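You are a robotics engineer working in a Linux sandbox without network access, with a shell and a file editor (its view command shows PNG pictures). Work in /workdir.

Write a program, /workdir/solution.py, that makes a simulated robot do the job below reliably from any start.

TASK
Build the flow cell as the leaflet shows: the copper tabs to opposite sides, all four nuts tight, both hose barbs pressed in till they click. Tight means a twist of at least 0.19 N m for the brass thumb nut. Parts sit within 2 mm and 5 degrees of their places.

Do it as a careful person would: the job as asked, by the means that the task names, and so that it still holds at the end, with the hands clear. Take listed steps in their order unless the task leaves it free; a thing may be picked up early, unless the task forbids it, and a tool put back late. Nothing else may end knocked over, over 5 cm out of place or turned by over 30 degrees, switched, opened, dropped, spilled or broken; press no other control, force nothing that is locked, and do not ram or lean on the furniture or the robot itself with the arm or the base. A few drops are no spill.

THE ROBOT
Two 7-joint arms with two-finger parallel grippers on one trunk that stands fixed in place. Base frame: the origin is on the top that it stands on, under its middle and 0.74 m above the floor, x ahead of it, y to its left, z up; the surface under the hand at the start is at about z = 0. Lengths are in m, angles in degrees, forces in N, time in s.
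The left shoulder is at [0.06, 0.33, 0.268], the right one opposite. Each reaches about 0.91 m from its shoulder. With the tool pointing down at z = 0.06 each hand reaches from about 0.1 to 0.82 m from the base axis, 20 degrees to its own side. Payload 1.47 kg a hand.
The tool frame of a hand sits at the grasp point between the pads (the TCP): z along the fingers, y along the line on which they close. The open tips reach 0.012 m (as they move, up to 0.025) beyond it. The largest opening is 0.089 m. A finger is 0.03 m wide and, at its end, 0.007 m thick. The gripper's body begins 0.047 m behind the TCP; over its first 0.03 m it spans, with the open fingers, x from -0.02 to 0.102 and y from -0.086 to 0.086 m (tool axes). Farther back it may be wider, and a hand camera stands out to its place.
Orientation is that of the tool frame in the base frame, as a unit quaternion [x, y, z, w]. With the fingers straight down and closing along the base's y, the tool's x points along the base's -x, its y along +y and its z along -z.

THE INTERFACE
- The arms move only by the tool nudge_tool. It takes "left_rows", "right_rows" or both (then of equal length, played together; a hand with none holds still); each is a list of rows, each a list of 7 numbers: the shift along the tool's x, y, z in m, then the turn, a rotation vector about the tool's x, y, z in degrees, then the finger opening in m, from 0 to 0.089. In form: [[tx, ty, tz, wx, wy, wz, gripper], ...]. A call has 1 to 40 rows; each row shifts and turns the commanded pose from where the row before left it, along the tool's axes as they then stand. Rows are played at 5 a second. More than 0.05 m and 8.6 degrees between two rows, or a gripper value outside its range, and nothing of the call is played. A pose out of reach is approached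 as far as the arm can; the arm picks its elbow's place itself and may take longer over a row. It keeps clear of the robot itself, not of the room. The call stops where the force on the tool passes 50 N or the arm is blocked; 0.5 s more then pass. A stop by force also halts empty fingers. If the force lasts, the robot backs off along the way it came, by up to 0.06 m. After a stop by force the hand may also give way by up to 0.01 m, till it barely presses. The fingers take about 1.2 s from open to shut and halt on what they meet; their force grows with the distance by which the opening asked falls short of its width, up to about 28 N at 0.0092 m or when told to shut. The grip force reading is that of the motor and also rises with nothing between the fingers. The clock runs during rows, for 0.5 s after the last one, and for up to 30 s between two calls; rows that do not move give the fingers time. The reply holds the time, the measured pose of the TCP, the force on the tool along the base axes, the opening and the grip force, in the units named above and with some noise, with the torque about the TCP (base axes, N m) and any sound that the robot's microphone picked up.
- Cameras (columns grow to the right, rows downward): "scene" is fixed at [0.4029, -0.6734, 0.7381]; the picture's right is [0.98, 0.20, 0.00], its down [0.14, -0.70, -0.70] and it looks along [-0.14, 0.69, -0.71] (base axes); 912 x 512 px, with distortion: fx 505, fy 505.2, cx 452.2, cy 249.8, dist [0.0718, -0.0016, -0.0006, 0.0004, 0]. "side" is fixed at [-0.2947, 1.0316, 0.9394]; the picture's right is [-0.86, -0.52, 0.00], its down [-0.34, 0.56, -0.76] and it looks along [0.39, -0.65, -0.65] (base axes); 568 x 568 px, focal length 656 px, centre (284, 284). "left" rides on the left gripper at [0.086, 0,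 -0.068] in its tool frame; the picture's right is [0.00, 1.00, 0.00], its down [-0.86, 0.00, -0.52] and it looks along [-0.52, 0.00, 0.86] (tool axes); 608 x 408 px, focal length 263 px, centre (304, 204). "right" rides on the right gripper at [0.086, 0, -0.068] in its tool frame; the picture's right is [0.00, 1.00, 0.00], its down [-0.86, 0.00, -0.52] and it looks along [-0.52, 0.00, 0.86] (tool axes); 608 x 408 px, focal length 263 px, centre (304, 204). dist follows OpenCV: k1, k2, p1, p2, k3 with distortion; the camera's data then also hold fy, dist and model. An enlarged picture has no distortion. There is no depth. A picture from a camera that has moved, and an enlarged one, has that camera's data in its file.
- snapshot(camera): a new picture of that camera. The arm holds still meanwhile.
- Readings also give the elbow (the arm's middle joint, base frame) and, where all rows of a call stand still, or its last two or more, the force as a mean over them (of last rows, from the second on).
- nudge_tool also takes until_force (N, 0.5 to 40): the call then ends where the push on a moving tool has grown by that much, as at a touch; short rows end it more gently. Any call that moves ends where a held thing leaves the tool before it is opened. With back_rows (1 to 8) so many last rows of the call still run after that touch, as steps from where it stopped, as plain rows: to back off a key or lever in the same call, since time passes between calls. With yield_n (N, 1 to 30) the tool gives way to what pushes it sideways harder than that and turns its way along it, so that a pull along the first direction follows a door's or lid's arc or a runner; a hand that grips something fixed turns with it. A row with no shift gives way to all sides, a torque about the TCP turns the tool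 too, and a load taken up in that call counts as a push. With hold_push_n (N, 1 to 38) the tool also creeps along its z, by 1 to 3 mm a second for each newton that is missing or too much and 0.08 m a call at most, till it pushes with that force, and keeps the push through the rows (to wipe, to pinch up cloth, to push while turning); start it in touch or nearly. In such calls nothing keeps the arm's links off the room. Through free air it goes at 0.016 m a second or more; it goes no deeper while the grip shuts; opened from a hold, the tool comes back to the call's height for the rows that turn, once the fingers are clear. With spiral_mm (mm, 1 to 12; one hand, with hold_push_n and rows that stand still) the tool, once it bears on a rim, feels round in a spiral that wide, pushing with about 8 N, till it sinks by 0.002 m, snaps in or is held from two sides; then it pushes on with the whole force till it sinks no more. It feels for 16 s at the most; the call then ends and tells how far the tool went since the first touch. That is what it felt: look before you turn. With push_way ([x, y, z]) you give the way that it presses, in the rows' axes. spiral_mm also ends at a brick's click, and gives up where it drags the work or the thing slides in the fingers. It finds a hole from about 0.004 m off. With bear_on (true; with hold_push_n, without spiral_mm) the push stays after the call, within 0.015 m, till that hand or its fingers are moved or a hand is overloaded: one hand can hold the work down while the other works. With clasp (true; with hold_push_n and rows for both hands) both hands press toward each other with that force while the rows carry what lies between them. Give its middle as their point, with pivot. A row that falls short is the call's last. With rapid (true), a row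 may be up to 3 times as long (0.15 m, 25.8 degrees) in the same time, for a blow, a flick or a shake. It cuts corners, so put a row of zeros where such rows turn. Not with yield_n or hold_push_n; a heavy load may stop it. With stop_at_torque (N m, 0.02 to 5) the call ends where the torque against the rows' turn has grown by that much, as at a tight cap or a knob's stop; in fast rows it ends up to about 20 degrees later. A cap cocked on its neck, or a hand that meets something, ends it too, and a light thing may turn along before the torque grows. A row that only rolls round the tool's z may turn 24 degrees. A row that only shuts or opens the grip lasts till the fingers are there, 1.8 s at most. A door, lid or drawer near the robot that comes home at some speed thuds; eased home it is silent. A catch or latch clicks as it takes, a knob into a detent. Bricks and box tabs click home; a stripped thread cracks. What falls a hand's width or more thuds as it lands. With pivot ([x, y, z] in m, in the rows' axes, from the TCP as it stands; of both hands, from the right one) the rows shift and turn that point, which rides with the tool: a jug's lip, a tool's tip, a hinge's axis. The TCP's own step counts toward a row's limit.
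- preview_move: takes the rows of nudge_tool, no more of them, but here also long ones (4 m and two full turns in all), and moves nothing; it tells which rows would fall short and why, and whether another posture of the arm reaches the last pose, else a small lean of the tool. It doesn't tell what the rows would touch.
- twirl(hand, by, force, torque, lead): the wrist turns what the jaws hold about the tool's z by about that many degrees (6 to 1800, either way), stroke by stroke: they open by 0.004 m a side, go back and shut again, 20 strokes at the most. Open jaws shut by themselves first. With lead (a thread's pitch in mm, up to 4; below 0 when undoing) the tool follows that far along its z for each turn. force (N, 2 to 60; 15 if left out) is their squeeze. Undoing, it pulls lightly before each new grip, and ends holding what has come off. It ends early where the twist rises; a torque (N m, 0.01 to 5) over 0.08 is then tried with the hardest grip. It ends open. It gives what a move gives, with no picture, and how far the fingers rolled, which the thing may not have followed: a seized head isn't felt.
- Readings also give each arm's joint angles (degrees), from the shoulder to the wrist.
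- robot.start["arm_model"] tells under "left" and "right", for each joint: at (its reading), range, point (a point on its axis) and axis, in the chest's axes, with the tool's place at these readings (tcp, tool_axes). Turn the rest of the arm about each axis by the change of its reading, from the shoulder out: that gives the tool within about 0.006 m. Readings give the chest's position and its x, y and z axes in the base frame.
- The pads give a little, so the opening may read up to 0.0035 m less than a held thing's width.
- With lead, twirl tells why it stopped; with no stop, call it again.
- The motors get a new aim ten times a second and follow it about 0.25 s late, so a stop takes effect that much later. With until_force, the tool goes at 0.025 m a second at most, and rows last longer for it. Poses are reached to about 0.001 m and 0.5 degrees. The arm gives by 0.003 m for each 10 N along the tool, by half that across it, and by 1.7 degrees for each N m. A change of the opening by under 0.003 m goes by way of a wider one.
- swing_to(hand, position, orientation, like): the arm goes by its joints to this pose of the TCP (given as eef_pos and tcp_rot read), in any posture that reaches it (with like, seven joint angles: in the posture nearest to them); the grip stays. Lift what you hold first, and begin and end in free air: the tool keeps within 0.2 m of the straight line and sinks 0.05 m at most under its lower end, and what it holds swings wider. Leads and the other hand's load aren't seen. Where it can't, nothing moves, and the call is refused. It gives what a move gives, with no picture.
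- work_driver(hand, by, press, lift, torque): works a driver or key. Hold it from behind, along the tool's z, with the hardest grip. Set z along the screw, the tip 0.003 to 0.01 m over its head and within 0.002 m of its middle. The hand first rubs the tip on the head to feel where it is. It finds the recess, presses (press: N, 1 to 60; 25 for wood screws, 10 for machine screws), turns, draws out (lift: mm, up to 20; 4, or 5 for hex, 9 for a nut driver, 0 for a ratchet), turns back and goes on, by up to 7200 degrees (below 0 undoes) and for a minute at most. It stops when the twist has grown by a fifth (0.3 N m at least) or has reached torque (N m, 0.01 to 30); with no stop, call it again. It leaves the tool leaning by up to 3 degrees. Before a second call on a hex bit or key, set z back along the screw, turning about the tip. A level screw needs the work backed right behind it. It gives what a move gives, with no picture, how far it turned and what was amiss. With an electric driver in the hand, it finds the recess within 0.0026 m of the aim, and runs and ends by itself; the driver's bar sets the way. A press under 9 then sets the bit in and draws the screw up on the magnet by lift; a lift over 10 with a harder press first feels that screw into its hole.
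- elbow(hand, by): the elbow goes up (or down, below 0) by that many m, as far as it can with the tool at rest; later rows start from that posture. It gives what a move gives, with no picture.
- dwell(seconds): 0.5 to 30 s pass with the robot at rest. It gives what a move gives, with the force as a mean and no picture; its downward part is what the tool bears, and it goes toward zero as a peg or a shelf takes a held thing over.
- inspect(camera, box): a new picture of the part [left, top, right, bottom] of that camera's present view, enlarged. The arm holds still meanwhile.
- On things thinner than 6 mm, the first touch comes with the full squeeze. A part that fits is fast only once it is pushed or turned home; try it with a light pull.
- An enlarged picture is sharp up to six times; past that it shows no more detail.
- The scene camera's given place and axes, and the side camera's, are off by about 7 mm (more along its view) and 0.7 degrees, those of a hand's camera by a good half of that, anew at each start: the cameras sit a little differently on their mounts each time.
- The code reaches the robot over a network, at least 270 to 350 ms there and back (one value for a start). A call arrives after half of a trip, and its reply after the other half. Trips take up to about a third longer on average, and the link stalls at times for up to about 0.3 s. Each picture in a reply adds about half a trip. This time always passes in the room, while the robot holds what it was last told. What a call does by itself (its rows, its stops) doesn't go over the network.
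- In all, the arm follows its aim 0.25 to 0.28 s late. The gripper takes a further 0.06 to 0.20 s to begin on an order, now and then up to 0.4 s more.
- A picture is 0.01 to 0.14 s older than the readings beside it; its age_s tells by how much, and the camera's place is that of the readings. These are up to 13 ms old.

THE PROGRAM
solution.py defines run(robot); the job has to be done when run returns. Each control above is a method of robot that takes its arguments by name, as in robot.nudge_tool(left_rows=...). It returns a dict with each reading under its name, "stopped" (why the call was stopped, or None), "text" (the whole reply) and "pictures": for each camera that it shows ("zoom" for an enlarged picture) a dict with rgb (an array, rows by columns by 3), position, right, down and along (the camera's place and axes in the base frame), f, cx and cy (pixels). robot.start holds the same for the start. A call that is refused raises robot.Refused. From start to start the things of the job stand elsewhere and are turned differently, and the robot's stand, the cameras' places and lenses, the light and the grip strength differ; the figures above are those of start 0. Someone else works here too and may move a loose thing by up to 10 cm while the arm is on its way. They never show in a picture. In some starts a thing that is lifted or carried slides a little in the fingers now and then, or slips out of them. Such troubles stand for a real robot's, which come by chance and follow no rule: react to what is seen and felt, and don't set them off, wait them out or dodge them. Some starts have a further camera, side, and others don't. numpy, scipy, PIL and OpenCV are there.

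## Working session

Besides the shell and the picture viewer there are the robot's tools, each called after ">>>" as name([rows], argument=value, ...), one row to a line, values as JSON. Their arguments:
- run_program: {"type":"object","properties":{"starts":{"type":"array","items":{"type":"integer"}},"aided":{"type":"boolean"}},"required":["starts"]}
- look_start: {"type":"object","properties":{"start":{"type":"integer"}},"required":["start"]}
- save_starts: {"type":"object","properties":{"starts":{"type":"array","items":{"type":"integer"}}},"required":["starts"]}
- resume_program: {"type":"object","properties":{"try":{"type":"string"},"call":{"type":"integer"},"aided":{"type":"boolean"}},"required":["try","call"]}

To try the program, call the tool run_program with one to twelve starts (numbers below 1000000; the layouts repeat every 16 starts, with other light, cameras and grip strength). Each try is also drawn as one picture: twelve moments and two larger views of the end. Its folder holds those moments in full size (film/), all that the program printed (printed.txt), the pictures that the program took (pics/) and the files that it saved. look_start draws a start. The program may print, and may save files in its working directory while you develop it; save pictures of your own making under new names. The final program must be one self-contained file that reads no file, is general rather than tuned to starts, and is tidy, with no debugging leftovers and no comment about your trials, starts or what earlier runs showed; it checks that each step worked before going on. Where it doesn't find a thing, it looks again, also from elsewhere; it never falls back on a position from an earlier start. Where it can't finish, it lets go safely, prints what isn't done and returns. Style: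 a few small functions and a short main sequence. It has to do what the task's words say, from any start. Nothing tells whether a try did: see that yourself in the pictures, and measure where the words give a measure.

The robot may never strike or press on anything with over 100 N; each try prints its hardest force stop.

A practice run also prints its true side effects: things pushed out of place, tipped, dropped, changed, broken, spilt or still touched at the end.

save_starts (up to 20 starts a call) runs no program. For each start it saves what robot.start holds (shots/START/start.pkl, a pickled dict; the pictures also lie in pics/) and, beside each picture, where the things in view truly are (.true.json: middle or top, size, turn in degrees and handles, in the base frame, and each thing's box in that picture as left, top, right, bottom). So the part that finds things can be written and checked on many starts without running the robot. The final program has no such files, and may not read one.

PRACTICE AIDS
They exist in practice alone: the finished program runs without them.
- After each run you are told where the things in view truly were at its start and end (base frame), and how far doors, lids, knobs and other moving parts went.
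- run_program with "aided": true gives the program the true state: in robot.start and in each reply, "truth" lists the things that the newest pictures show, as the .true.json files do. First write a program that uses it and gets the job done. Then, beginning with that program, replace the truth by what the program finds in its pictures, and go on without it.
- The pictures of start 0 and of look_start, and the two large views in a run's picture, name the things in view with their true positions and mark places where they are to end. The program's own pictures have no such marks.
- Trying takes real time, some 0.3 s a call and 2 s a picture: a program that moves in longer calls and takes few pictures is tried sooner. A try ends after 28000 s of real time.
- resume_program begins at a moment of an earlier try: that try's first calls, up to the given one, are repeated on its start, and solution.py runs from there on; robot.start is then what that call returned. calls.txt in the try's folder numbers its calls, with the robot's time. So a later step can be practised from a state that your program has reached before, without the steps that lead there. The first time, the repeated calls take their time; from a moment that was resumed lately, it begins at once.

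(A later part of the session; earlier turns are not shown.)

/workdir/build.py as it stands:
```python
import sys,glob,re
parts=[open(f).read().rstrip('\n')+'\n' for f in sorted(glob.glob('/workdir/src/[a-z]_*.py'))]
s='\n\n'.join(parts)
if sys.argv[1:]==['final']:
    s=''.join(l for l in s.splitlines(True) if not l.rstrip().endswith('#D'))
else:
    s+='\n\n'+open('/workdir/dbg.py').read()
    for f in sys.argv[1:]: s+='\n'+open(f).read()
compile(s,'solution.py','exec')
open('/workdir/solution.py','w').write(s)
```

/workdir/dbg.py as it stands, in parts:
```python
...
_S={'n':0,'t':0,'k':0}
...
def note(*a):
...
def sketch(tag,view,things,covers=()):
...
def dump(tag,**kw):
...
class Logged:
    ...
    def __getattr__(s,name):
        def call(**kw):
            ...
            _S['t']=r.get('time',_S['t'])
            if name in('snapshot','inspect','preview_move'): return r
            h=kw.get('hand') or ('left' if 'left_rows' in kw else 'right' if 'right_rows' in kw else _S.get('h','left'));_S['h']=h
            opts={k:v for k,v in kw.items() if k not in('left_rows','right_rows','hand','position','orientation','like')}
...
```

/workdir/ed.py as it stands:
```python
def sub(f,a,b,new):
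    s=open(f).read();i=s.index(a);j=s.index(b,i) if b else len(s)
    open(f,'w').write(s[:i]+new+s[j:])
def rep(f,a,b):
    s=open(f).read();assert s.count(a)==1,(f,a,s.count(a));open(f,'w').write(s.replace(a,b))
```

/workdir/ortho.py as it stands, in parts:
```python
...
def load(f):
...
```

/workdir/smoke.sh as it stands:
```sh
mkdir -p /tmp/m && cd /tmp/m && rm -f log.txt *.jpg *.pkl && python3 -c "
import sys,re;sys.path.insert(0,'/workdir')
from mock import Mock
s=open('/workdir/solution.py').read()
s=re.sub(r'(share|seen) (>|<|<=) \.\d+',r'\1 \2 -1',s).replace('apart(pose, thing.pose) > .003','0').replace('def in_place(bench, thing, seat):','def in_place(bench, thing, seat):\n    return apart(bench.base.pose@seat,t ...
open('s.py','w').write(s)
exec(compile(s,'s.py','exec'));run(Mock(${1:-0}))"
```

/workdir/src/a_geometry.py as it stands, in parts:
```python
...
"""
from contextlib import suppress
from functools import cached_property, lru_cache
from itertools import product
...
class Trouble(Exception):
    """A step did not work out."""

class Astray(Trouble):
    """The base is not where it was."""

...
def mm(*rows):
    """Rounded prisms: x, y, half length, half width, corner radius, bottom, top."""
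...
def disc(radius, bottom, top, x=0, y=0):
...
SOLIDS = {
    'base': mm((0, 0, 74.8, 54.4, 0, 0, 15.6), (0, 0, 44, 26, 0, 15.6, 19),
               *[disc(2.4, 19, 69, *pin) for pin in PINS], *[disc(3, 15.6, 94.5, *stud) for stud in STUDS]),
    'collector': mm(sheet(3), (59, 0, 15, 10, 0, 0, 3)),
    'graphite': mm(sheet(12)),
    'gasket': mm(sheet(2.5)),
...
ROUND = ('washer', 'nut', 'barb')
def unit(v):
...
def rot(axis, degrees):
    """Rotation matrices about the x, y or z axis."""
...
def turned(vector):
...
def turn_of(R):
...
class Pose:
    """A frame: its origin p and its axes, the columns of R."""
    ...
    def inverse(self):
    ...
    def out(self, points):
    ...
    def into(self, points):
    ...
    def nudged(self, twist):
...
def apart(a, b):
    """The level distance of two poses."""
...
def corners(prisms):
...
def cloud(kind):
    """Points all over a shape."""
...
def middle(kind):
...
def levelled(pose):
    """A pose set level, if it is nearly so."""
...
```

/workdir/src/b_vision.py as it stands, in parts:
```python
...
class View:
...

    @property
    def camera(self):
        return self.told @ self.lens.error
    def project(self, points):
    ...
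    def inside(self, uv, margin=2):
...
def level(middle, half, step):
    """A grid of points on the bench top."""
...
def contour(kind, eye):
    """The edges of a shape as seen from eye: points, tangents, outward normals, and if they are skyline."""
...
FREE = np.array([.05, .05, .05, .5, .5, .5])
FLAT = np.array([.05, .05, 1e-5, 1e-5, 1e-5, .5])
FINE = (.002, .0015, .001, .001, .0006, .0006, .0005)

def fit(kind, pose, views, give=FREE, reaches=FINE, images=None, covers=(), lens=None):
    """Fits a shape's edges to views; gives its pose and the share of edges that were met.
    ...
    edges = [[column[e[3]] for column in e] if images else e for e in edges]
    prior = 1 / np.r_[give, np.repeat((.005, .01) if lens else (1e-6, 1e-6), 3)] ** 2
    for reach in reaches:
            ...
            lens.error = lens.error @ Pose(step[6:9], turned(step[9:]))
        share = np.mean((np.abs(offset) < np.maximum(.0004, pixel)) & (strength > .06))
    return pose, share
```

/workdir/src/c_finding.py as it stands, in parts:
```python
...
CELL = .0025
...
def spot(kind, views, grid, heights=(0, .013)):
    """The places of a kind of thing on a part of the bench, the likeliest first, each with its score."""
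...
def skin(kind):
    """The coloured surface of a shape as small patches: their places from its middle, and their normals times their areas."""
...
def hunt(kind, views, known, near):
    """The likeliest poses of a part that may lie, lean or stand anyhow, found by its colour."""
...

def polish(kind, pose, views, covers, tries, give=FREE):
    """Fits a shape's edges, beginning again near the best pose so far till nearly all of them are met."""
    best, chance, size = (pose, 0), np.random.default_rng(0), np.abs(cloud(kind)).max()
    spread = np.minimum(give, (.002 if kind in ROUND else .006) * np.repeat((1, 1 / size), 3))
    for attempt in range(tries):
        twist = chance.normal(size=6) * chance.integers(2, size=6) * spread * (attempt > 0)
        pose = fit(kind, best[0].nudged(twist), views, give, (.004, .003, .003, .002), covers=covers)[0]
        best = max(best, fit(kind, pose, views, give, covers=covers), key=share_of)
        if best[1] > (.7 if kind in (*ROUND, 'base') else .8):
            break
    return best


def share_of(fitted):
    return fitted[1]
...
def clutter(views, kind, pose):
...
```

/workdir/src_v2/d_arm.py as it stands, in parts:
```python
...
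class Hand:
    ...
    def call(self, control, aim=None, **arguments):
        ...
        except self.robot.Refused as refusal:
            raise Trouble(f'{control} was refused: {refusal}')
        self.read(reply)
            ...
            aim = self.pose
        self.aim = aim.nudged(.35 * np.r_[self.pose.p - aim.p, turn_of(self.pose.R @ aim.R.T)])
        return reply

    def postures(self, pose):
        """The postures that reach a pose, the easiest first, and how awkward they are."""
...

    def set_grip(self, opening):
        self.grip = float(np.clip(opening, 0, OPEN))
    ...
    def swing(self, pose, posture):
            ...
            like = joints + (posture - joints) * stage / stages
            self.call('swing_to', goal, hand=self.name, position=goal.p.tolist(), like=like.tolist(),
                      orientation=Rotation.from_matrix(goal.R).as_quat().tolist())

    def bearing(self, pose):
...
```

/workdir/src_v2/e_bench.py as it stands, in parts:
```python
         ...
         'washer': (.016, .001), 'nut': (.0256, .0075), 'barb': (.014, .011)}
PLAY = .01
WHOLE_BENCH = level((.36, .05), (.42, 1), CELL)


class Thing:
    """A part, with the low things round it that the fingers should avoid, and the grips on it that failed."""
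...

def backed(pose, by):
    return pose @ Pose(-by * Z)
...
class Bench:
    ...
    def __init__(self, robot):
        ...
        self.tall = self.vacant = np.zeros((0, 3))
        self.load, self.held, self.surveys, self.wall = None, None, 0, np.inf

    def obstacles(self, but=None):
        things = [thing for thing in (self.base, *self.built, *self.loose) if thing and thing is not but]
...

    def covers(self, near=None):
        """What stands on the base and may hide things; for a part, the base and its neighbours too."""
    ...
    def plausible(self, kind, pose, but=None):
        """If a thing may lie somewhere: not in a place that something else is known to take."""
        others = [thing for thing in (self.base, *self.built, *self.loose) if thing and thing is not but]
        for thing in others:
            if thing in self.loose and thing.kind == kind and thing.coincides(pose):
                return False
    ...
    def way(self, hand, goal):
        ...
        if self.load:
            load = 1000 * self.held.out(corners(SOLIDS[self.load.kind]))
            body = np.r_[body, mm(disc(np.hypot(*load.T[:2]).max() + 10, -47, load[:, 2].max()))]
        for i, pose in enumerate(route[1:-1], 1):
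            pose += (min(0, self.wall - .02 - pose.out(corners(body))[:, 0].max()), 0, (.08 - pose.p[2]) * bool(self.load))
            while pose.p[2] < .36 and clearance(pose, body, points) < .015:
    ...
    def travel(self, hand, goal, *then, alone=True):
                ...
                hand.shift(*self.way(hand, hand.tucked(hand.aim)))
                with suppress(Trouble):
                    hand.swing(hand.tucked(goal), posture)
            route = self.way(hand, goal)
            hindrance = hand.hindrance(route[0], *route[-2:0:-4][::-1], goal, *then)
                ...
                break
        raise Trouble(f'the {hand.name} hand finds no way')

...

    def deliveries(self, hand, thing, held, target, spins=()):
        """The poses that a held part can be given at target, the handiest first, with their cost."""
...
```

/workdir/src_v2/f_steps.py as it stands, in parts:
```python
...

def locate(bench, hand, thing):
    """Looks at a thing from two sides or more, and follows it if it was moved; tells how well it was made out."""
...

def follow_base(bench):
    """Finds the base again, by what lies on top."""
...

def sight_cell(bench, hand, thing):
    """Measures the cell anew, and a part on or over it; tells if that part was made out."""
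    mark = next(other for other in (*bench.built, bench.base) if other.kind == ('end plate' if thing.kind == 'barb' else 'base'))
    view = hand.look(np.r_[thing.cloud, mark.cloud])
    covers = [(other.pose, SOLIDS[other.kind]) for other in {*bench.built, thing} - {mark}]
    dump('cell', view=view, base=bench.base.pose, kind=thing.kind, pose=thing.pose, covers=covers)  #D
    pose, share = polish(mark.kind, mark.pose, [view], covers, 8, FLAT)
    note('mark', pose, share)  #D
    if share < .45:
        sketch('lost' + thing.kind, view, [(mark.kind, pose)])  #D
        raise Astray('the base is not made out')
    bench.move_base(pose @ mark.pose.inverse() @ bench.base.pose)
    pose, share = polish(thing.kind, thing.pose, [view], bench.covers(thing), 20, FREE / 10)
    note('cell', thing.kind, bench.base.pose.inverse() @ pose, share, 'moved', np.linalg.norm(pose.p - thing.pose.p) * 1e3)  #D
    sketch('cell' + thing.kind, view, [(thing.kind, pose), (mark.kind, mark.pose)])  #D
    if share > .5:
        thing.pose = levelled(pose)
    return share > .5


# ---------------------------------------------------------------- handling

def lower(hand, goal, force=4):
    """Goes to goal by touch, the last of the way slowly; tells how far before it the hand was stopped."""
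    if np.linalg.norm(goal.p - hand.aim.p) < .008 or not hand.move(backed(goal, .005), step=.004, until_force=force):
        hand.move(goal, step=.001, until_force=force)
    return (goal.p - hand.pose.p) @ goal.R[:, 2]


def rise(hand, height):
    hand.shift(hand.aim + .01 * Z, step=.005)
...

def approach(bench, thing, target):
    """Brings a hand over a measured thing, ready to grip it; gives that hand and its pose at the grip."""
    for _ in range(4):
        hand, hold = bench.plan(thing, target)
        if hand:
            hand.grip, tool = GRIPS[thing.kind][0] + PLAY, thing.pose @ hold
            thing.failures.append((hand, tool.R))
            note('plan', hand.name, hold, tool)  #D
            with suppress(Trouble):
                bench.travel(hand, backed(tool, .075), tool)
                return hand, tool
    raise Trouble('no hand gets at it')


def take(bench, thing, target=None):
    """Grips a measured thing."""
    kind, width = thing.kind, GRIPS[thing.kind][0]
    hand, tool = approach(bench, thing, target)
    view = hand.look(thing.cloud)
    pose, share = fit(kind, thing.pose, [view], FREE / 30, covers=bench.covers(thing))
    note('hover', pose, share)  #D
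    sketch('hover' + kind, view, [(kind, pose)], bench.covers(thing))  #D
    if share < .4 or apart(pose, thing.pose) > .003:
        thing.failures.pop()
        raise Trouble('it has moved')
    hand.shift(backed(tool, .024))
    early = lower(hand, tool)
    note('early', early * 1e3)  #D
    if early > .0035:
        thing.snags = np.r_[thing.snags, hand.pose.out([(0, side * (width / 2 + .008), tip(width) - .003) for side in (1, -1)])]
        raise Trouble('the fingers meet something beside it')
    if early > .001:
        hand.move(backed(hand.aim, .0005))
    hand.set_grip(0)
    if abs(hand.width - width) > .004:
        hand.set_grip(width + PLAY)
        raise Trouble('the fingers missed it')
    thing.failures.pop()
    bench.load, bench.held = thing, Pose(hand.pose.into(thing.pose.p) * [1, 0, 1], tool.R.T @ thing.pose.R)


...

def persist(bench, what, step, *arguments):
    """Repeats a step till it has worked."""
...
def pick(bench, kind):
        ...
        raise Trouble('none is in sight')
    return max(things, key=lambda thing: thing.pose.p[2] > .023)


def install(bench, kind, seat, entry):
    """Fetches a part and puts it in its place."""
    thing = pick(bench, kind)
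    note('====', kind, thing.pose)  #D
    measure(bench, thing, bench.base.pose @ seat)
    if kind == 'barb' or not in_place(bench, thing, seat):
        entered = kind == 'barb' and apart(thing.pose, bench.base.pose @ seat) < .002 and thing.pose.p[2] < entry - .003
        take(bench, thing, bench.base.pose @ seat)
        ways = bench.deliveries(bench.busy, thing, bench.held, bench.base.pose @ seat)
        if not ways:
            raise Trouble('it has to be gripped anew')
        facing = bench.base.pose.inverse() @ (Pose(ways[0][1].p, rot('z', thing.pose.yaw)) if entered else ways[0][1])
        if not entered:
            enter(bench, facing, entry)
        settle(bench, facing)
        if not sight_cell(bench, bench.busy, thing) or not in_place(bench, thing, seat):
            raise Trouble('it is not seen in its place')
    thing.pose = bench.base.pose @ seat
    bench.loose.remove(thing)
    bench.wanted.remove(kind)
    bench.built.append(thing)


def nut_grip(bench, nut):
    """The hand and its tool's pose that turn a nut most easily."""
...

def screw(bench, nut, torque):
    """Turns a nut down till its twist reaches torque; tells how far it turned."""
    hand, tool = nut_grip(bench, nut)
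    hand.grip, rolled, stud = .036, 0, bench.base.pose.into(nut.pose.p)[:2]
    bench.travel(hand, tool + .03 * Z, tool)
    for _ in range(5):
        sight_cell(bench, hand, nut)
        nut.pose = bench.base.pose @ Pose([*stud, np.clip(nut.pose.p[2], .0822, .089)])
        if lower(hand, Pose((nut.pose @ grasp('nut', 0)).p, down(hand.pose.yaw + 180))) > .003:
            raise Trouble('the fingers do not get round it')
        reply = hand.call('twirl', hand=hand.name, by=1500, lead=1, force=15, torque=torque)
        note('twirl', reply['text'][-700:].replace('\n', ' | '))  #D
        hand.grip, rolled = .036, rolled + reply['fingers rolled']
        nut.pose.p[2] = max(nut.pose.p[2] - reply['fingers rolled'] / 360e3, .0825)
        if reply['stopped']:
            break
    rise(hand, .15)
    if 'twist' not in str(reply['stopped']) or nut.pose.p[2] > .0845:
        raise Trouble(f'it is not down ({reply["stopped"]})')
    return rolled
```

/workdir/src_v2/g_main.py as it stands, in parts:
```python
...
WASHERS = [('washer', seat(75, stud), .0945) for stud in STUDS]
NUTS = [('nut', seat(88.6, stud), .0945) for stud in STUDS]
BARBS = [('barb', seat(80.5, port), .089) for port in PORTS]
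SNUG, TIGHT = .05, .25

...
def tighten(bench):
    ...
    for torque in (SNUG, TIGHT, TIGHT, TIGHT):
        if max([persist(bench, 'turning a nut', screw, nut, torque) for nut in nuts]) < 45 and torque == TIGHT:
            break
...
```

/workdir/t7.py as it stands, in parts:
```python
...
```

```bash
cd /workdir && python3 - <<'E'
from ed import *
A,B,C,D,E_,F,G=['src/'+n+'.py' for n in 'a_geometry b_vision c_finding d_arm e_bench f_steps g_main'.split()]
rep(A,"from contextlib import suppress\n","from collections import namedtuple\nfrom contextlib import suppress\n")
rep(A,'''class Astray(Trouble):''','''class Refusal(Trouble):
    """The robot would not do what it was asked."""


class Astray(Trouble):''')
# ---- vision
rep(B,"FINE = (","""NEAR = np.array([.001, .001, .001, 1e-5, 1e-5, .015])
LEVEL = np.array([.003, .003, .0002, .02, .02, .02])
UPRIGHT = np.array([.0002, .0002, .005, 1e-5, 1e-5, 1e-5])
FINE = (""")
rep(B,"""    prior = 1 /""","""    least = .4 * len(views) * len(contour(kind, X + Z)[0]) * (kind != 'base')
    prior = 1 /""")
rep(B,"share = np.mean((np.abs(offset) < np.maximum(.0004, pixel)) & (strength > .06))","share = np.sum((np.abs(offset) < np.maximum(.0004, pixel)) & (strength > .06)) / max(len(offset), least)")
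sub(C,"def polish(","def share_of",'''def polish(kind, pose, views, covers, tries, give=FREE):
    """Fits a shape's edges, beginning again near the best pose so far till nearly all of them are met."""
    best, chance, size = fit(kind, pose, views, give, covers=covers), np.random.default_rng(0), np.abs(cloud(kind)).max()
    spread = np.minimum(give, (.002 if kind in ROUND else .006) * np.repeat((1, 1 / size), 3))
    for attempt in range(tries):
        if best[1] > (.7 if kind in ('barb', 'base') else .8):
            break
        pose = best[0].nudged(chance.normal(size=6) * chance.integers(2, size=6) * spread) if attempt else pose
        pose = fit(kind, pose, views, give, (.004, .003, .003, .002), covers=covers)[0]
        best = max(best, fit(kind, pose, views, give, covers=covers), key=share_of)
    return best


''')
# ---- arm
rep(D,"""            raise Trouble(f'{control} was refused: {refusal}')""","""            raise Refusal(f'{control} was refused: {refusal}')""")
rep(D,"""turn_of(self.pose.R @ aim.R.T)])
        return reply""","""turn_of(self.pose.R @ aim.R.T)])
        if 'left the tool' in str(reply['stopped']):
            raise Trouble('it slipped out of the fingers')
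        return reply""")
rep(D,"""    def set_grip(self""",'''    def rub(self, centre, radius, twist=0):
        """Goes to and fro through centre in ever shorter strokes, each in another direction."""
        sizes = np.linspace(1, .3, 14)
        self.shift(centre, *[Pose(centre.p + rot('z', 164 * i) @ X * radius * size, rot('z', (-1) ** i * twist * size) @ centre.R)
                             for i, size in enumerate(sizes)], centre, step=.0022)

    def set_grip(self''')
rep(D,"""            self.call('swing_to', goal, hand=self.name, position=goal.p.tolist(), like=like.tolist(),
                      orientation=Rotation.from_matrix(goal.R).as_quat().tolist())
""","""            if self.call('swing_to', goal, hand=self.name, position=goal.p.tolist(), like=like.tolist(),
                         orientation=Rotation.from_matrix(goal.R).as_quat().tolist())['stopped']:
                raise Trouble(f'the {self.name} arm met something')
""")
# ---- bench
sub(E_,"class Thing:","    @property\n    def middle",'''Grip = namedtuple('Grip', 'cost pose width final')


class Thing:
    """A part, with the low things round it that the fingers should avoid, and what was tried on it so far."""

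    def __init__(self, kind, pose):
        self.kind, self.pose, self.snags = kind, pose, np.zeros((0, 3))
        self.failures, self.holders, self.dropped = [], [], False

''')
rep(E_,"WHOLE_BENCH = level((.36, .05), (.42, 1), CELL)\n\n\n","WHOLE_BENCH = level((.36, .05), (.42, 1), CELL)\n")
rep(E_,"def backed(",'''def plain_grips(kind):
    """The grips across a part's width; with the final ones it may be put in at once."""
    spins = range(0, 360, 15 if kind in ROUND else 180)
    slides = (0, .012, -.012, .024, -.024) if SOLIDS[kind][0, 2] == .044 else (0,)
    return [Grip(abs(lean) / 10 + 60 * abs(slide), grasp(kind, spin, lean, slide), GRIPS[kind][0], abs(lean) < 30 or kind not in ('washer', 'nut'))
            for lean, spin, slide in product((0, 15, -15, 30, -30, 45, -45), spins, slides)]


def odd_grips(thing):
    """Grips on what stands up of a part that lies askew, just to get it out and to right it."""
    points, size, below, grips = skin(thing.kind)[0], SOLIDS[thing.kind][0, 2], -thing.pose.R[2], []
    slides, depths = ((0, .009, -.009), (size + .002, size - .002)) if thing.kind in ROUND else ((0, .018, -.018, .036, -.036), (.012, .007))
    for across, lean, slide, depth in product((Y, -Y, Z, -Z), (0, 22, -22, 45, -45), slides, depths):
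        if abs(below @ across) < .8:
            sideways = unit(np.cross(across, below))
            R = np.c_[sideways, across, np.cross(sideways, across)] @ rot('y', lean)
            band = (points @ R)[np.abs(points @ R[:, 0] - slide) < .012]
            end = band[:, 2].min(initial=1) + depth
            between = band[band[:, 2] < end, 1]
            if len(between) > 2:
                width = np.ptp(between) + .0006
                pose = Pose(middle(thing.kind) + R @ [slide, between.min() + np.ptp(between) / 2, end - tip(width)], R)
                if (thing.pose @ pose).out(corners(fingers(width)))[:, 2].min() > 0:
                    grips.append(Grip(5 + 2 * R[2, 2] + abs(lean) / 60 + 30 * abs(slide) + 200 * (depths[0] - depth), pose, width, False))
    return grips


def backed(''')
rep(E_,"self.load, self.held, self.surveys, self.wall = None, None, 0, np.inf","self.load, self.grip, self.held, self.surveys, self.wall = None, None, None, 0, np.inf")
sub(E_,"    def obstacles(","    def covers(",'''    def things(self, but=None):
        return [thing for thing in (self.base, *self.built, *self.loose) if thing and thing is not but]

    def obstacles(self, but=None):
        return np.concatenate([self.tall, *[thing.cloud for thing in self.things(but)]])

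''')
rep(E_,"""        others = [thing for thing in (self.base, *self.built, *self.loose) if thing and thing is not but]
        for thing in others:
""","""        for thing in self.things(but):
""")
rep(E_,"""            load = 1000 * self.held.out(corners(SOLIDS[self.load.kind]))
            body = np.r_[body, mm(disc(np.hypot(*load.T[:2]).max() + 10, -47, load[:, 2].max()))]
""","""            load = self.held.out(corners(SOLIDS[self.load.kind]))
            body = np.r_[body, mm(disc(1000 * np.hypot(*load.T[:2]).max() + 10, -47, 1000 * load[:, 2].max()))]
""")
rep(E_,"(.08 - pose.p[2]) * bool(self.load))",".055 - pose.out(load)[:, 2].min() if self.load else 0)")
rep(E_,"""                with suppress(Trouble):
                    hand.swing(hand.tucked(goal), posture)
""","""                if hand.pose.p[2] > .19:
                    with suppress(Refusal):
                        hand.swing(hand.tucked(goal), posture)
""")
sub(E_,"    def deliveries(",None,'''    def effort(self, hand, tool, width, points):
        """How awkward it is to let go of a load with the tool at a pose."""
        strain = hand.strain(tool, tool + .07 * Z)
        if strain > 4 or not self.free(hand, tool + .002 * Z, width + .006, points, .001):
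            return np.inf
        return strain + 100 * max(.006 - clearance(tool, gripper(width + .006), points), 0)

    def delivery(self, hand, thing, held, target):
        """Of the poses that a held part may be given at target, the handiest, with its cost."""
        points = self.obstacles(thing)
        points = points[points[:, 2] > target.p[2] + .004]
        spins = range(0, 360, 20 if thing.kind in ROUND else 360 if thing.kind == 'collector' else 180)
        poses = [target @ Pose(R=rot('z', spin)) for spin in spins]
        return by_cost([(self.effort(hand, pose @ held.inverse(), GRIPS[thing.kind][0], points), pose) for pose in poses])[0]

    def plan(self, thing, target):
        """The best way to take a thing up: a hand and a grip."""
        points, deliveries, best = self.obstacles(thing), {}, (30, None, None)
        for grip, hand in product(by_cost(plain_grips(thing.kind) + odd_grips(thing)), self.able):
            tool, width = thing.pose @ grip.pose, grip.width + PLAY
            cost = grip.cost + (tool.tilt / 40) ** 2 + .4 * (hand is not self.busy) + .6 * thing.holders.count(hand)
            cost += sum(.4 + 4 * (np.linalg.norm(turn_of(R.T @ tool.R)) < .5) for other, R in thing.failures if other is hand)
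            if cost > best[0] or tool.R[2, 2] > -.5:
                continue
            cost += hand.strain(tool, backed(tool, .07))
            if cost > best[0] or not self.free(hand, tool, width, points, -.002):
                continue
            key = hand, round(grip.pose.R[2, 0], 2) if thing.kind in ROUND else id(grip)
            if target and grip.final and key not in deliveries:
                deliveries[key] = self.delivery(hand, thing, grip.pose.inverse(), target)[0]
            gap = clearance(tool, gripper(width), np.r_[points, thing.snags])
            cost += 150 * max(.008 - gap, 0) + 2 * (gap < 0) + (min(deliveries.get(key, 0), 5) if grip.final else 4)
            best = by_cost([best, (cost, hand, grip)])[0]
        return best[1:]
''')
# ---- steps
sub(F,"def locate(","def follow_base(",'''def guess(bench, thing, views, expected):
    """Where wide views show a thing that was expected somewhere; three or more also show one that lies askew."""
    centre = expected.out(middle(thing.kind))
    if len(views) > 2:
        found = [pose for _, pose in hunt(thing.kind, views, bench.things(thing), centre)]
    else:
        spots = spot(thing.kind, views, level(centre[:2], (.16, .16), CELL), np.arange(0, .1 if expected.p[2] > .023 else .02, .013))
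        found = [pose for _, pose in by_cost([(score * (3 * apart(pose, expected) - 1), pose) for score, pose in spots])]
    note('sighted', thing.kind, found[:3])  #D
    return next((pose for pose in found if bench.plausible(thing.kind, pose, thing)), expected)


def locate(bench, hand, thing):
    """Looks at a thing from two sides or more, and follows it if it was moved; tells if it was made out."""
    hand.grip, expected, places, wide, close = OPEN, thing.pose, [], [], []
    kinds = ('washer', 'barb') if thing.kind in ('washer', 'barb') else (thing.kind,)
    for count in (1, 2, 3, 4):
        places.append(bench.viewpoint(hand, thing.middle, 42, .27, places))
        bench.travel(hand, places[-1])
        wide.append(hand.look())
        thing.pose = guess(bench, thing, wide, expected)
        close.append(hand.look(thing.cloud))
        if count > 1:
            dump(thing.kind, wide=wide, close=close, rough=thing.pose, expected=expected, covers=bench.covers(thing), known=[[t.kind, t.pose] for t in bench.things(thing)])  #D
            views = [near if near.inside(near.project(thing.cloud)).mean() > .7 else far for near, far in zip(close, wide)][-3:]
            fits = [(*estimate(kind, thing.pose, wide[-3:], views, bench.covers(thing), count > 2), kind) for kind in kinds]
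            pose, share, kind = max(fits, key=share_of)
            note('measured', fits)  #D
            for view in views: sketch(kind, view, [(kind, pose)], bench.covers(thing))  #D
            if share > .7 - .08 * (kind == 'barb') - .05 * (count > 2):
                break
    if share > .45:
        thing.kind, thing.pose, thing.snags = kind, pose, np.r_[thing.snags, clutter(wide, kind, pose)]
    return share > .45


def measure(bench, thing, target=None):
    """Measures a loose part with the hand that is likely to take it."""
    listed = Thing(thing.kind, thing.pose)
    hand = bench.plan(thing, target)[0] or min(bench.able, key=lambda hand: abs(apart(Pose(hand.shoulder), thing.pose) - .4))
    if not locate(bench, hand, thing):
        bench.loose = [other for other in bench.loose if other is not thing and not (thing.dropped and other.kind == thing.kind)]
        bench.absent.append(listed)
        raise Trouble('it is not where it seemed to be')
    if thing.kind != listed.kind:
        raise Trouble(f'what was taken for it is a {thing.kind}')


''')
sub(F,"def sight_cell(","# ---------------------------------------------------------------- handling",'''def sight_cell(bench, hand, thing):
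    """Measures the cell anew, and a part on or over it; tells if that part was made out."""
    mark = next((other for other in bench.built if other.kind == 'end plate'), bench.base)
    view = hand.look(np.r_[thing.cloud, mark.cloud])
    covers = [(other.pose, SOLIDS[other.kind]) for other in {*bench.built, thing} - {mark}]
    dump('cell', view=view, base=bench.base.pose, kind=thing.kind, pose=thing.pose, covers=covers, held=thing is bench.load)  #D
    pose, share = polish(mark.kind, mark.pose, [view], covers, 8, NEAR)
    note('mark', pose, share)  #D
    if share < (.3 if thing.kind == 'end plate' else .45):
        sketch('lost' + thing.kind, view, [(mark.kind, pose)])  #D
        raise Astray('the base is not made out')
    shift = pose.p - mark.pose.p
    bench.move_base(pose @ mark.pose.inverse() @ bench.base.pose)
    if thing.kind in ROUND and thing is not bench.load:
        pose, share = polish(thing.kind, thing.pose + shift * (thing not in bench.built), [view], bench.covers(thing), 12, UPRIGHT)
    else:
        pose, share = polish(thing.kind, thing.pose, [view], bench.covers(thing), 20, FREE / 10)
        if thing.kind in ROUND and abs(pose.p[2] - thing.pose.p[2]) < .003:
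            pose = fit(thing.kind, Pose([*pose.p[:2], thing.pose.p[2]], pose.R), [view], LEVEL, (.003, .002, *FINE))[0]
    note('cell', thing.kind, bench.base.pose.inverse() @ pose, share, 'world', pose, 'moved', np.linalg.norm(pose.p - thing.pose.p) * 1e3)  #D
    sketch('cell' + thing.kind, view, [(thing.kind, pose), (mark.kind, mark.pose)])  #D
    if share > .5:
        thing.pose = levelled(pose)
    return share > .5


''')
E
python3 build.py; python3 t7.py 'runs/023_start9/d0[0-9]*.pkl' 2>&1 | tail -50
```

```text
023_start9/d0088_graphite.pkl [559.73 668.63  -0.58] yaw 80.72 tilt 0.00 0.72 1.0s
023_start9/d0096_graphite.pkl [336.43 474.88  16.32] yaw 127.54 tilt 0.00 0.89 0.1s
023_start9/d0169_collector.pkl [330.61 562.07  13.43] yaw 1.79 tilt 0.00 0.91 0.1s
023_start9/d0203_collector.pkl [199.22 -50.41  -0.13] yaw -59.55 tilt 0.00 0.89 0.1s
023_start9/d0242_graphite.pkl [560.33 668.68  -0.14] yaw 80.64 tilt 0.00 0.83 0.1s
023_start9/d0274_gasket.pkl [333.38 476.56  13.21] yaw 1.99 tilt 0.00 0.86 0.4s
023_start9/d0306_membrane.pkl [ 82.79 713.88  13.56] yaw 22.59 tilt 0.00 0.89 0.1s
023_start9/d0338_gasket.pkl [179.03 477.64  13.5 ] yaw 22.45 tilt 0.00 0.82 0.1s
023_start9/d0369_graphite.pkl [220.38 729.88   0.06] yaw 0.61 tilt 0.00 0.89 0.1s
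023_start9/d0401_collector.pkl [327.76 646.99  13.7 ] yaw 2.08 tilt 0.00 0.89 0.1s
023_start9/d0431_insulator.pkl [114.14 634.69  13.51] yaw 22.52 tilt 0.00 0.76 1.0s
023_start9/d0462_endplate.pkl [222.68  81.77  -0.34] yaw 14.26 tilt 0.16 0.77 2.5s
023_start9/d0480_endplate.pkl [230.81 144.95  -0.67] yaw 14.79 tilt 0.14 0.71 2.2s
023_start9/d0510_washer.pkl [461.33 -48.11  -0.02] yaw 28.57 tilt 0.00 0.97 0.1s
023_start9/d0545_washer.pkl [ 368.84 -163.87    0.1 ] yaw -140.37 tilt 0.00 0.99 0.1s
023_start9/d0577_washer.pkl [361.39 370.96   0.47] yaw -138.71 tilt 0.00 1.00 0.1s
023_start9/d0623_washer.pkl [129.85 400.38  -0.14] yaw 96.67 tilt 0.00 0.81 0.1s
023_start9/d0636_washer.pkl [129.7  400.45  -0.39] yaw 145.78 tilt 0.00 0.98 0.1s
023_start9/d0648_washer.pkl [129.51 400.4   -0.56] yaw 136.10 tilt 0.00 0.97 0.1s
023_start9/d0656_washer.pkl [129.68 400.72   0.02] yaw -172.06 tilt 0.00 0.98 0.1s
023_start9/d0664_washer.pkl [129.85 400.26   0.11] yaw 105.87 tilt 0.00 0.74 1.0s
023_start9/d0710_washer.pkl [236.69 272.6   74.69] yaw -78.14 tilt 0.00 0.99 0.1s
023_start9/d0753_nut.pkl [517.94  15.01  -0.36] yaw -68.67 tilt 0.00 0.85 0.1s
023_start9/d0815_nut.pkl [199.42 -53.66   0.05] yaw 60.13 tilt 0.00 0.85 0.1s
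023_start9/d0851_nut.pkl [330.82  -2.64  11.09] yaw 141.23 tilt 0.00 0.97 0.1s
023_start9/d0901_nut.pkl [292.84 278.12  88.86] yaw 145.45 tilt 0.00 0.85 0.1s
023_start9/d0909_nut.pkl [373.75 275.44   0.16] yaw 81.55 tilt 0.00 0.93 0.1s
023_start9/d0954_nut.pkl [275.45 -99.05  -0.01] yaw -124.99 tilt 0.00 0.95 0.1s
```

```bash
cd /workdir && python3 - <<'E'
from ed import *
A,B,C,D,E_,F,G=['src/'+n+'.py' for n in 'a_geometry b_vision c_finding d_arm e_bench f_steps g_main'.split()]
rep(F,"""    shift = pose.p - mark.pose.p
    bench.move_base(pose @ mark.pose.inverse() @ bench.base.pose)
    if thing.kind in ROUND and thing is not bench.load:
        pose, share = polish(thing.kind, thing.pose + shift * (thing not in bench.built), [view], bench.covers(thing), 12, UPRIGHT)
    else:
        pose, share = polish(thing.kind, thing.pose, [view], bench.covers(thing), 20, FREE / 10)
        if thing.kind in ROUND and abs(pose.p[2] - thing.pose.p[2]) < .003:
            pose = fit(thing.kind, Pose([*pose.p[:2], thing.pose.p[2]], pose.R), [view], LEVEL, (.003, .002, *FINE))[0]
""","""    place, held = bench.base.pose.inverse() @ thing.pose, thing is bench.load
    bench.move_base(pose @ mark.pose.inverse() @ bench.base.pose)
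    thing.pose = thing.pose if held else bench.base.pose @ place
    give = UPRIGHT if thing.kind in ROUND and not held else FREE / 10
    pose, share = polish(thing.kind, thing.pose, [view], bench.covers(thing), 16, give)
    if thing.kind in ROUND and held and abs(pose.p[2] - thing.pose.p[2]) < .003:
        pose = fit(thing.kind, Pose([*pose.p[:2], thing.pose.p[2]], pose.R), [view], LEVEL, (.003, .002, *FINE))[0]
""")
sub(F,"def rise(","def persist(",'''def approach(bench, thing, target):
    """Brings a hand over a measured thing, ready to grip it; gives that hand and its grip."""
    for _ in range(6):
        hand, grip = bench.plan(thing, target)
        if not hand:
            break
        hand.grip, tool = grip.width + PLAY, thing.pose @ grip.pose
        thing.failures.append((hand, tool.R))
        note('plan', hand.name, grip.cost, grip.pose, grip.width, grip.final, tool)  #D
        with suppress(Refusal):
            bench.travel(hand, backed(tool, .075), tool)
            return hand, grip
    raise Trouble('no hand gets at it')


def take(bench, thing, target=None):
    """Grips a measured thing."""
    hand, grip = approach(bench, thing, target)
    tool, view = thing.pose @ grip.pose, hand.look(thing.cloud)
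    pose, share = fit(thing.kind, thing.pose, [view], FREE / 30, covers=bench.covers(thing))
    note('hover', pose, share)  #D
    sketch('hover' + thing.kind, view, [(thing.kind, pose)], bench.covers(thing))  #D
    if grip.final and (share < .4 or apart(pose, thing.pose) > .003):
        thing.failures.pop()
        raise Trouble('it has moved')
    if thing.pose.tilt < 20:
        hand.shift(backed(tool, .024))
    early = lower(hand, tool)
    note('early', early * 1e3)  #D
    if early > .0035:
        thing.snags = np.r_[thing.snags, hand.pose.out([(0, side * (grip.width / 2 + .008), tip(grip.width) - .003) for side in (1, -1)])]
        raise Trouble('the fingers meet something beside it')
    if early > .001:
        hand.move(backed(hand.aim, .0005))
    hand.set_grip(0)
    if hand.width < EMPTY or abs(hand.width - grip.width) > (.004 if grip.final else .009):
        hand.set_grip(grip.width + PLAY)
        raise Trouble('the fingers missed it')
    thing.failures.pop()
    thing.holders.append(hand)
    bench.load, bench.grip, thing.dropped = thing, grip, False
    bench.held = grip.pose.inverse() + hand.pose.into(tool.p) * [1, 0, 1]


def lift(bench):
    """Takes the load up, and off the studs if it is among them."""
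    hand = bench.busy
    hand.shift(hand.aim + .01 * Z, step=.005)
    points = (hand.pose @ bench.held).out(corners(SOLIDS[bench.load.kind]))
    if bench.base.gap(points).min() < .01:
        hand.shift(hand.aim + max(.01, .112 - points[:, 2].min()) * Z, step=.015)
    else:
        hand.shift(backed(hand.aim, .03))


def release(bench, height=0):
    """Lets go of the load and takes the hand up."""
    hand, thing = bench.busy, bench.load
    thing.pose, thing.snags, bench.load = hand.pose @ bench.held, np.zeros((0, 3)), None
    hand.set_grip(bench.grip.width + .006)
    hand.shift(backed(hand.aim, .014), step=.005)
    hand.shift(hand.aim + max(.04, height - hand.aim.p[2]) * Z)


def laying(bench, place, yaw, limit):
    """The tool's pose that has the load on the bench top, as level as it gets with the tool tilted by limit at most."""
    R, kind = rot('z', yaw) @ bench.held.R.T, bench.load.kind
    R = turned(unit(np.cross(R[:, 2], -Z)) * max(np.arccos(np.clip(-R[2, 2], -1, 1)) - np.radians(limit), 0)) @ R
    lowest = np.r_[bench.held.out(skin(kind)[0] + middle(kind)), corners(fingers(bench.grip.width))] @ R[2]
    return Pose(place - [*R[:2] @ bench.held.out(middle(kind)), lowest.min()], R)


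def set_down(bench):
    """Puts the load on a vacant piece of the bench, near the base."""
    lift(bench)
    hand, thing, places, points = bench.busy, bench.load, bench.vacant, bench.obstacles(bench.load)
    for other in bench.things(thing):
        places = places[other.gap(places) > .06]
    cost = np.linalg.norm(places - bench.base.pose.p, axis=1) + .5 * np.linalg.norm(places - hand.pose.p, axis=1)
    cost += 3 * sum(np.maximum(.28 - np.linalg.norm((places - arm.shoulder)[:, :2], axis=1), 0) for arm in bench.hands)
    cost += 3 * np.maximum(.22 - places[:, 0], 0) + 3 * np.maximum(places[:, 0] - bench.base.pose.p[0] - .12, 0)
    for limit in (50, 30):
        tools = [(5 * cost[i], laying(bench, places[i], yaw, limit)) for i in np.argsort(cost)[:40:2] for yaw in range(0, 360, 30)]
        for effort, tool in by_cost([(far + bench.effort(hand, tool, bench.grip.width, points), tool) for far, tool in tools])[:15:5]:
            note('set down', effort, tool)  #D
            if effort < np.inf:
                with suppress(Refusal):
                    bench.travel(hand, tool + .04 * Z, tool)
                    lower(hand, tool + -.003 * Z)
                    return release(bench)
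    raise Trouble('there is no room to put it down')


def tool_for(bench, seat, height):
    """The tool's pose that has the load over its seat at some height."""
    return bench.base.pose @ Pose([*seat.p[:2], height], seat.R) @ bench.held.inverse()


def load_height(bench):
    return (bench.busy.pose @ bench.held).p[2]


def line_up(bench):
    """Measures how the load sits in the fingers, and the cell under it."""
    hand, thing = bench.busy, bench.load
    thing.pose = hand.pose @ bench.held
    if hand.width < bench.grip.width - .006 or not sight_cell(bench, hand, thing):
        raise Trouble('it is no longer well held')
    bench.held = hand.pose.inverse() @ thing.pose


def enter(bench, seat, entry):
    """Brings the load over its pins or its hole, lines it up by sight and feels it in."""
    hand = bench.busy
    lift(bench)
    bench.travel(hand, tool_for(bench, seat, .112), tool_for(bench, seat, seat.p[2]))
    line_up(bench)
    for radius in (.0025, .003, .004):
        if hand.move(tool_for(bench, seat, entry + .006), step=.01, until_force=6) and load_height(bench) > entry + .008:
            raise Trouble('something is in the way')
        line_up(bench)
        goal = tool_for(bench, seat, entry - .005)
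        hand.shift(goal + .008 * Z)
        hand.move(goal, step=.001, until_force=8)
        note('entry', bench.base.pose.inverse() @ hand.pose @ bench.held)  #D
        if entry - .0035 < load_height(bench) < entry + .003:
            hand.rub(goal, radius)
            note('rubbed', bench.base.pose.inverse() @ hand.pose @ bench.held)  #D
        if load_height(bench) < entry - .003:
            return bench.move_base(bench.base.pose + (hand.pose.p - goal.p))
    raise Trouble('it does not go in')


def settle(bench, seat):
    """Lowers the load to its seat by touch, presses a barb till it clicks, works the end plate down, and lets go."""
    hand, thing, height = bench.busy, bench.load, seat.p[2]
    if load_height(bench) > height + .009:
        hand.move(tool_for(bench, seat, height + .005), step=.003, until_force=10)
    for force in (8, 14, 22, 30) if thing.kind == 'barb' else (5,):
        hand.move(tool_for(bench, seat, height - .002 - force / 2500), step=.001, until_force=force)
        if hand.clicked:
            break
    note('seated', bench.base.pose.inverse() @ hand.pose @ bench.held, hand.clicked)  #D
    if thing.kind == 'end plate' or thing.kind != 'barb' and load_height(bench) > height + .003:
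        hand.rub(tool_for(bench, seat, max(height - .0025, load_height(bench) - .005)), .003, 2.2 * (thing.kind not in ROUND))
        hand.move(tool_for(bench, seat, height - .003), step=.001, until_force=5)
        note('reseated', bench.base.pose.inverse() @ hand.pose @ bench.held)  #D
    if load_height(bench) > height + .005:
        raise Trouble('it does not go down')
    release(bench, .15)
    thing.pose = bench.base.pose @ seat


def excess(bench, thing, seat):
    """How far a measured thing stands above its seat at its worst corner; infinitely, if it is not over it."""
    pose, points = bench.base.pose.inverse() @ thing.pose, corners(SOLIDS[thing.kind][:1])
    turn = abs(wrap(pose.yaw - seat.yaw))
    turn = 0 if thing.kind in ROUND else turn if thing.kind == 'collector' else min(turn, 180 - turn)
    over = apart(pose, seat) < .0025 and pose.R[2, 2] > .996 and turn < 4 and pose.p[2] > seat.p[2] - .003
    return (pose.out(points) - seat.out(points))[:, 2].max() if over else np.inf


def in_place(bench, thing, seat):
    slack = .001 + .0002 * len(thing.holders) if thing.kind == 'end plate' else .0028 if thing.kind in ROUND else .0018
    note('excess', excess(bench, thing, seat) * 1e3)  #D
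    return excess(bench, thing, seat) < slack


def recover(bench):
    """After a mishap: puts down what is still held, and gets the hand clear."""
    hand, thing = bench.busy, bench.load
    if thing:
        with suppress(Trouble):
            hand.set_grip(0)
            if hand.width > EMPTY:
                return set_down(bench)
    if bench.load:
        with suppress(Trouble):
            hand.set_grip(0)
            if hand.width > EMPTY:
                lower(hand, hand.aim + -load_height(bench) * Z)
            release(bench)
        bench.load, thing.dropped, thing.pose = None, True, Pose([*thing.pose.p[:2], .035], rot('z', thing.pose.yaw))
    elif hand.pose.p[2] < .13:
        with suppress(Trouble):
            hand.shift(backed(hand.aim, .03), step=.01)
            hand.shift(hand.aim + .03 * Z)


''')
rep(F,"    return max(things, key=lambda thing: thing.pose.p[2] > .023)","    return max(things, key=lambda thing: (thing.dropped, bench.base.gap(thing.middle) < .01, thing.pose.p[2] > .023))")
sub(F,"def install(","def nut_grip(",'''def install(bench, kind, seat, entry):
    """Fetches a part and puts it in its place."""
    thing = pick(bench, kind)
    note('====', kind, thing.pose)  #D
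    measure(bench, thing, bench.base.pose @ seat)
    if kind == 'barb' or not in_place(bench, thing, seat):
        entered = seat.p[2] + excess(bench, thing, seat) < entry - .003
        take(bench, thing, bench.base.pose @ seat)
        effort, pose = bench.delivery(bench.busy, thing, bench.held, bench.base.pose @ seat)
        if not bench.grip.final or effort == np.inf:
            raise Trouble('it has to be gripped anew')
        facing = bench.base.pose.inverse() @ (Pose(pose.p, rot('z', thing.pose.yaw)) if entered else pose)
        if not entered:
            enter(bench, facing, entry)
        settle(bench, facing)
        if not (locate if kind == 'end plate' else sight_cell)(bench, bench.busy, thing) or not in_place(bench, thing, seat):
            raise Trouble('it is not seen in its place')
    thing.pose = bench.base.pose @ seat
    bench.loose.remove(thing)
    bench.wanted.remove(kind)
    bench.built.append(thing)


''')
sub(F,"def screw(",None,'''def screw(bench, nut, torque):
    """Turns a nut down till its twist reaches torque; tells how far it turned."""
    hand, tool = nut_grip(bench, nut)
    hand.grip, rolled, place = .036, 0, bench.base.pose.into(nut.pose.p)
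    bench.travel(hand, tool + .03 * Z, tool)
    if sight_cell(bench, hand, nut) and abs(nut.pose.p[2] - place[2]) > .002:
        place[2] = np.clip(nut.pose.p[2], NUT_DOWN, NUT_UP)
    for _ in range(5):
        nut.pose = bench.base.pose @ Pose(place)
        if lower(hand, Pose((nut.pose @ grasp('nut', 0)).p, down(hand.pose.yaw + 180))) > .003:
            raise Trouble('the fingers do not get round it')
        reply = hand.call('twirl', hand=hand.name, by=1500, lead=1, force=15, torque=torque)
        hand.grip, rolled = .036, rolled + reply['fingers rolled']
        place[2] = nut.pose.p[2] = max(place[2] - reply['fingers rolled'] / 360e3, NUT_DOWN)
        if 'twist' in str(reply['stopped']) and place[2] < NUT_DOWN + .0035:
            hand.shift(hand.aim + .01 * Z, step=.005)
            hand.shift(hand.aim + .025 * Z)
            return rolled
    raise Trouble('it does not go down')
''')
rep(E_,"PLAY = .01\n","PLAY, EMPTY, NUT_UP, NUT_DOWN = .01, .001, .0886, .0825\n")
rep(E_,"raise Trouble(f'the {hand.name} hand finds no way')","raise Refusal(f'the {hand.name} hand finds no way')")
rep(G,"SNUG, TIGHT = .05, .25","SNUG, TIGHT = .08, .26")
rep(G,"< 45 and torque","< 90 and torque")
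rep(G,"seat(88.6, stud)","seat(1000 * NUT_UP, stud)")
s=open('dbg.py').read()
s=s.replace("""            if name in('snapshot','inspect','preview_move'): return r
""","""            if r.get('truth') and name in('snapshot','inspect'):
                import json
                with open('truth.txt','a') as f: f.write(json.dumps([_S['n'],r['truth']])+'\\n')
            if name in('snapshot','inspect','preview_move'): return r
""")
open('dbg.py','w').write(s)
E
python3 build.py && sed -i 's/def in_place(bench, thing, seat):\\n    return apart(bench.base.pose@seat,thing.pose)<.03/def in_place(bench, thing, seat):\\n    return apart(bench.base.pose@seat,thing.pose)<.03/' smoke.sh && time sh smoke.sh 0 2>&1 | tail -30
```

```text
putting in the collector: the base is not made out
putting in the collector: the base is not made out
putting in the collector: the base is not made out
putting in the collector: the base is not made out
putting in the collector: the base is not made out
putting in the collector: the base is not made out
putting in the collector: the base is not made out
putting in the collector: the base is not made out
putting in the collector: the base is not made out
putting in the collector: the base is not made out
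putting in the collector: the base is not made out
putting in the collector: the base is not made out
Stopped: putting in the collector did not work. Not put in: collector, graphite, gasket, membrane, gasket, graphite, collector, insulator, end plate, washer, washer, washer, washer, nut, nut, nut, nut, barb, barb. The nuts are not tight.
real	3m6.309s
user	3m5.636s
sys	0m2.148s
```

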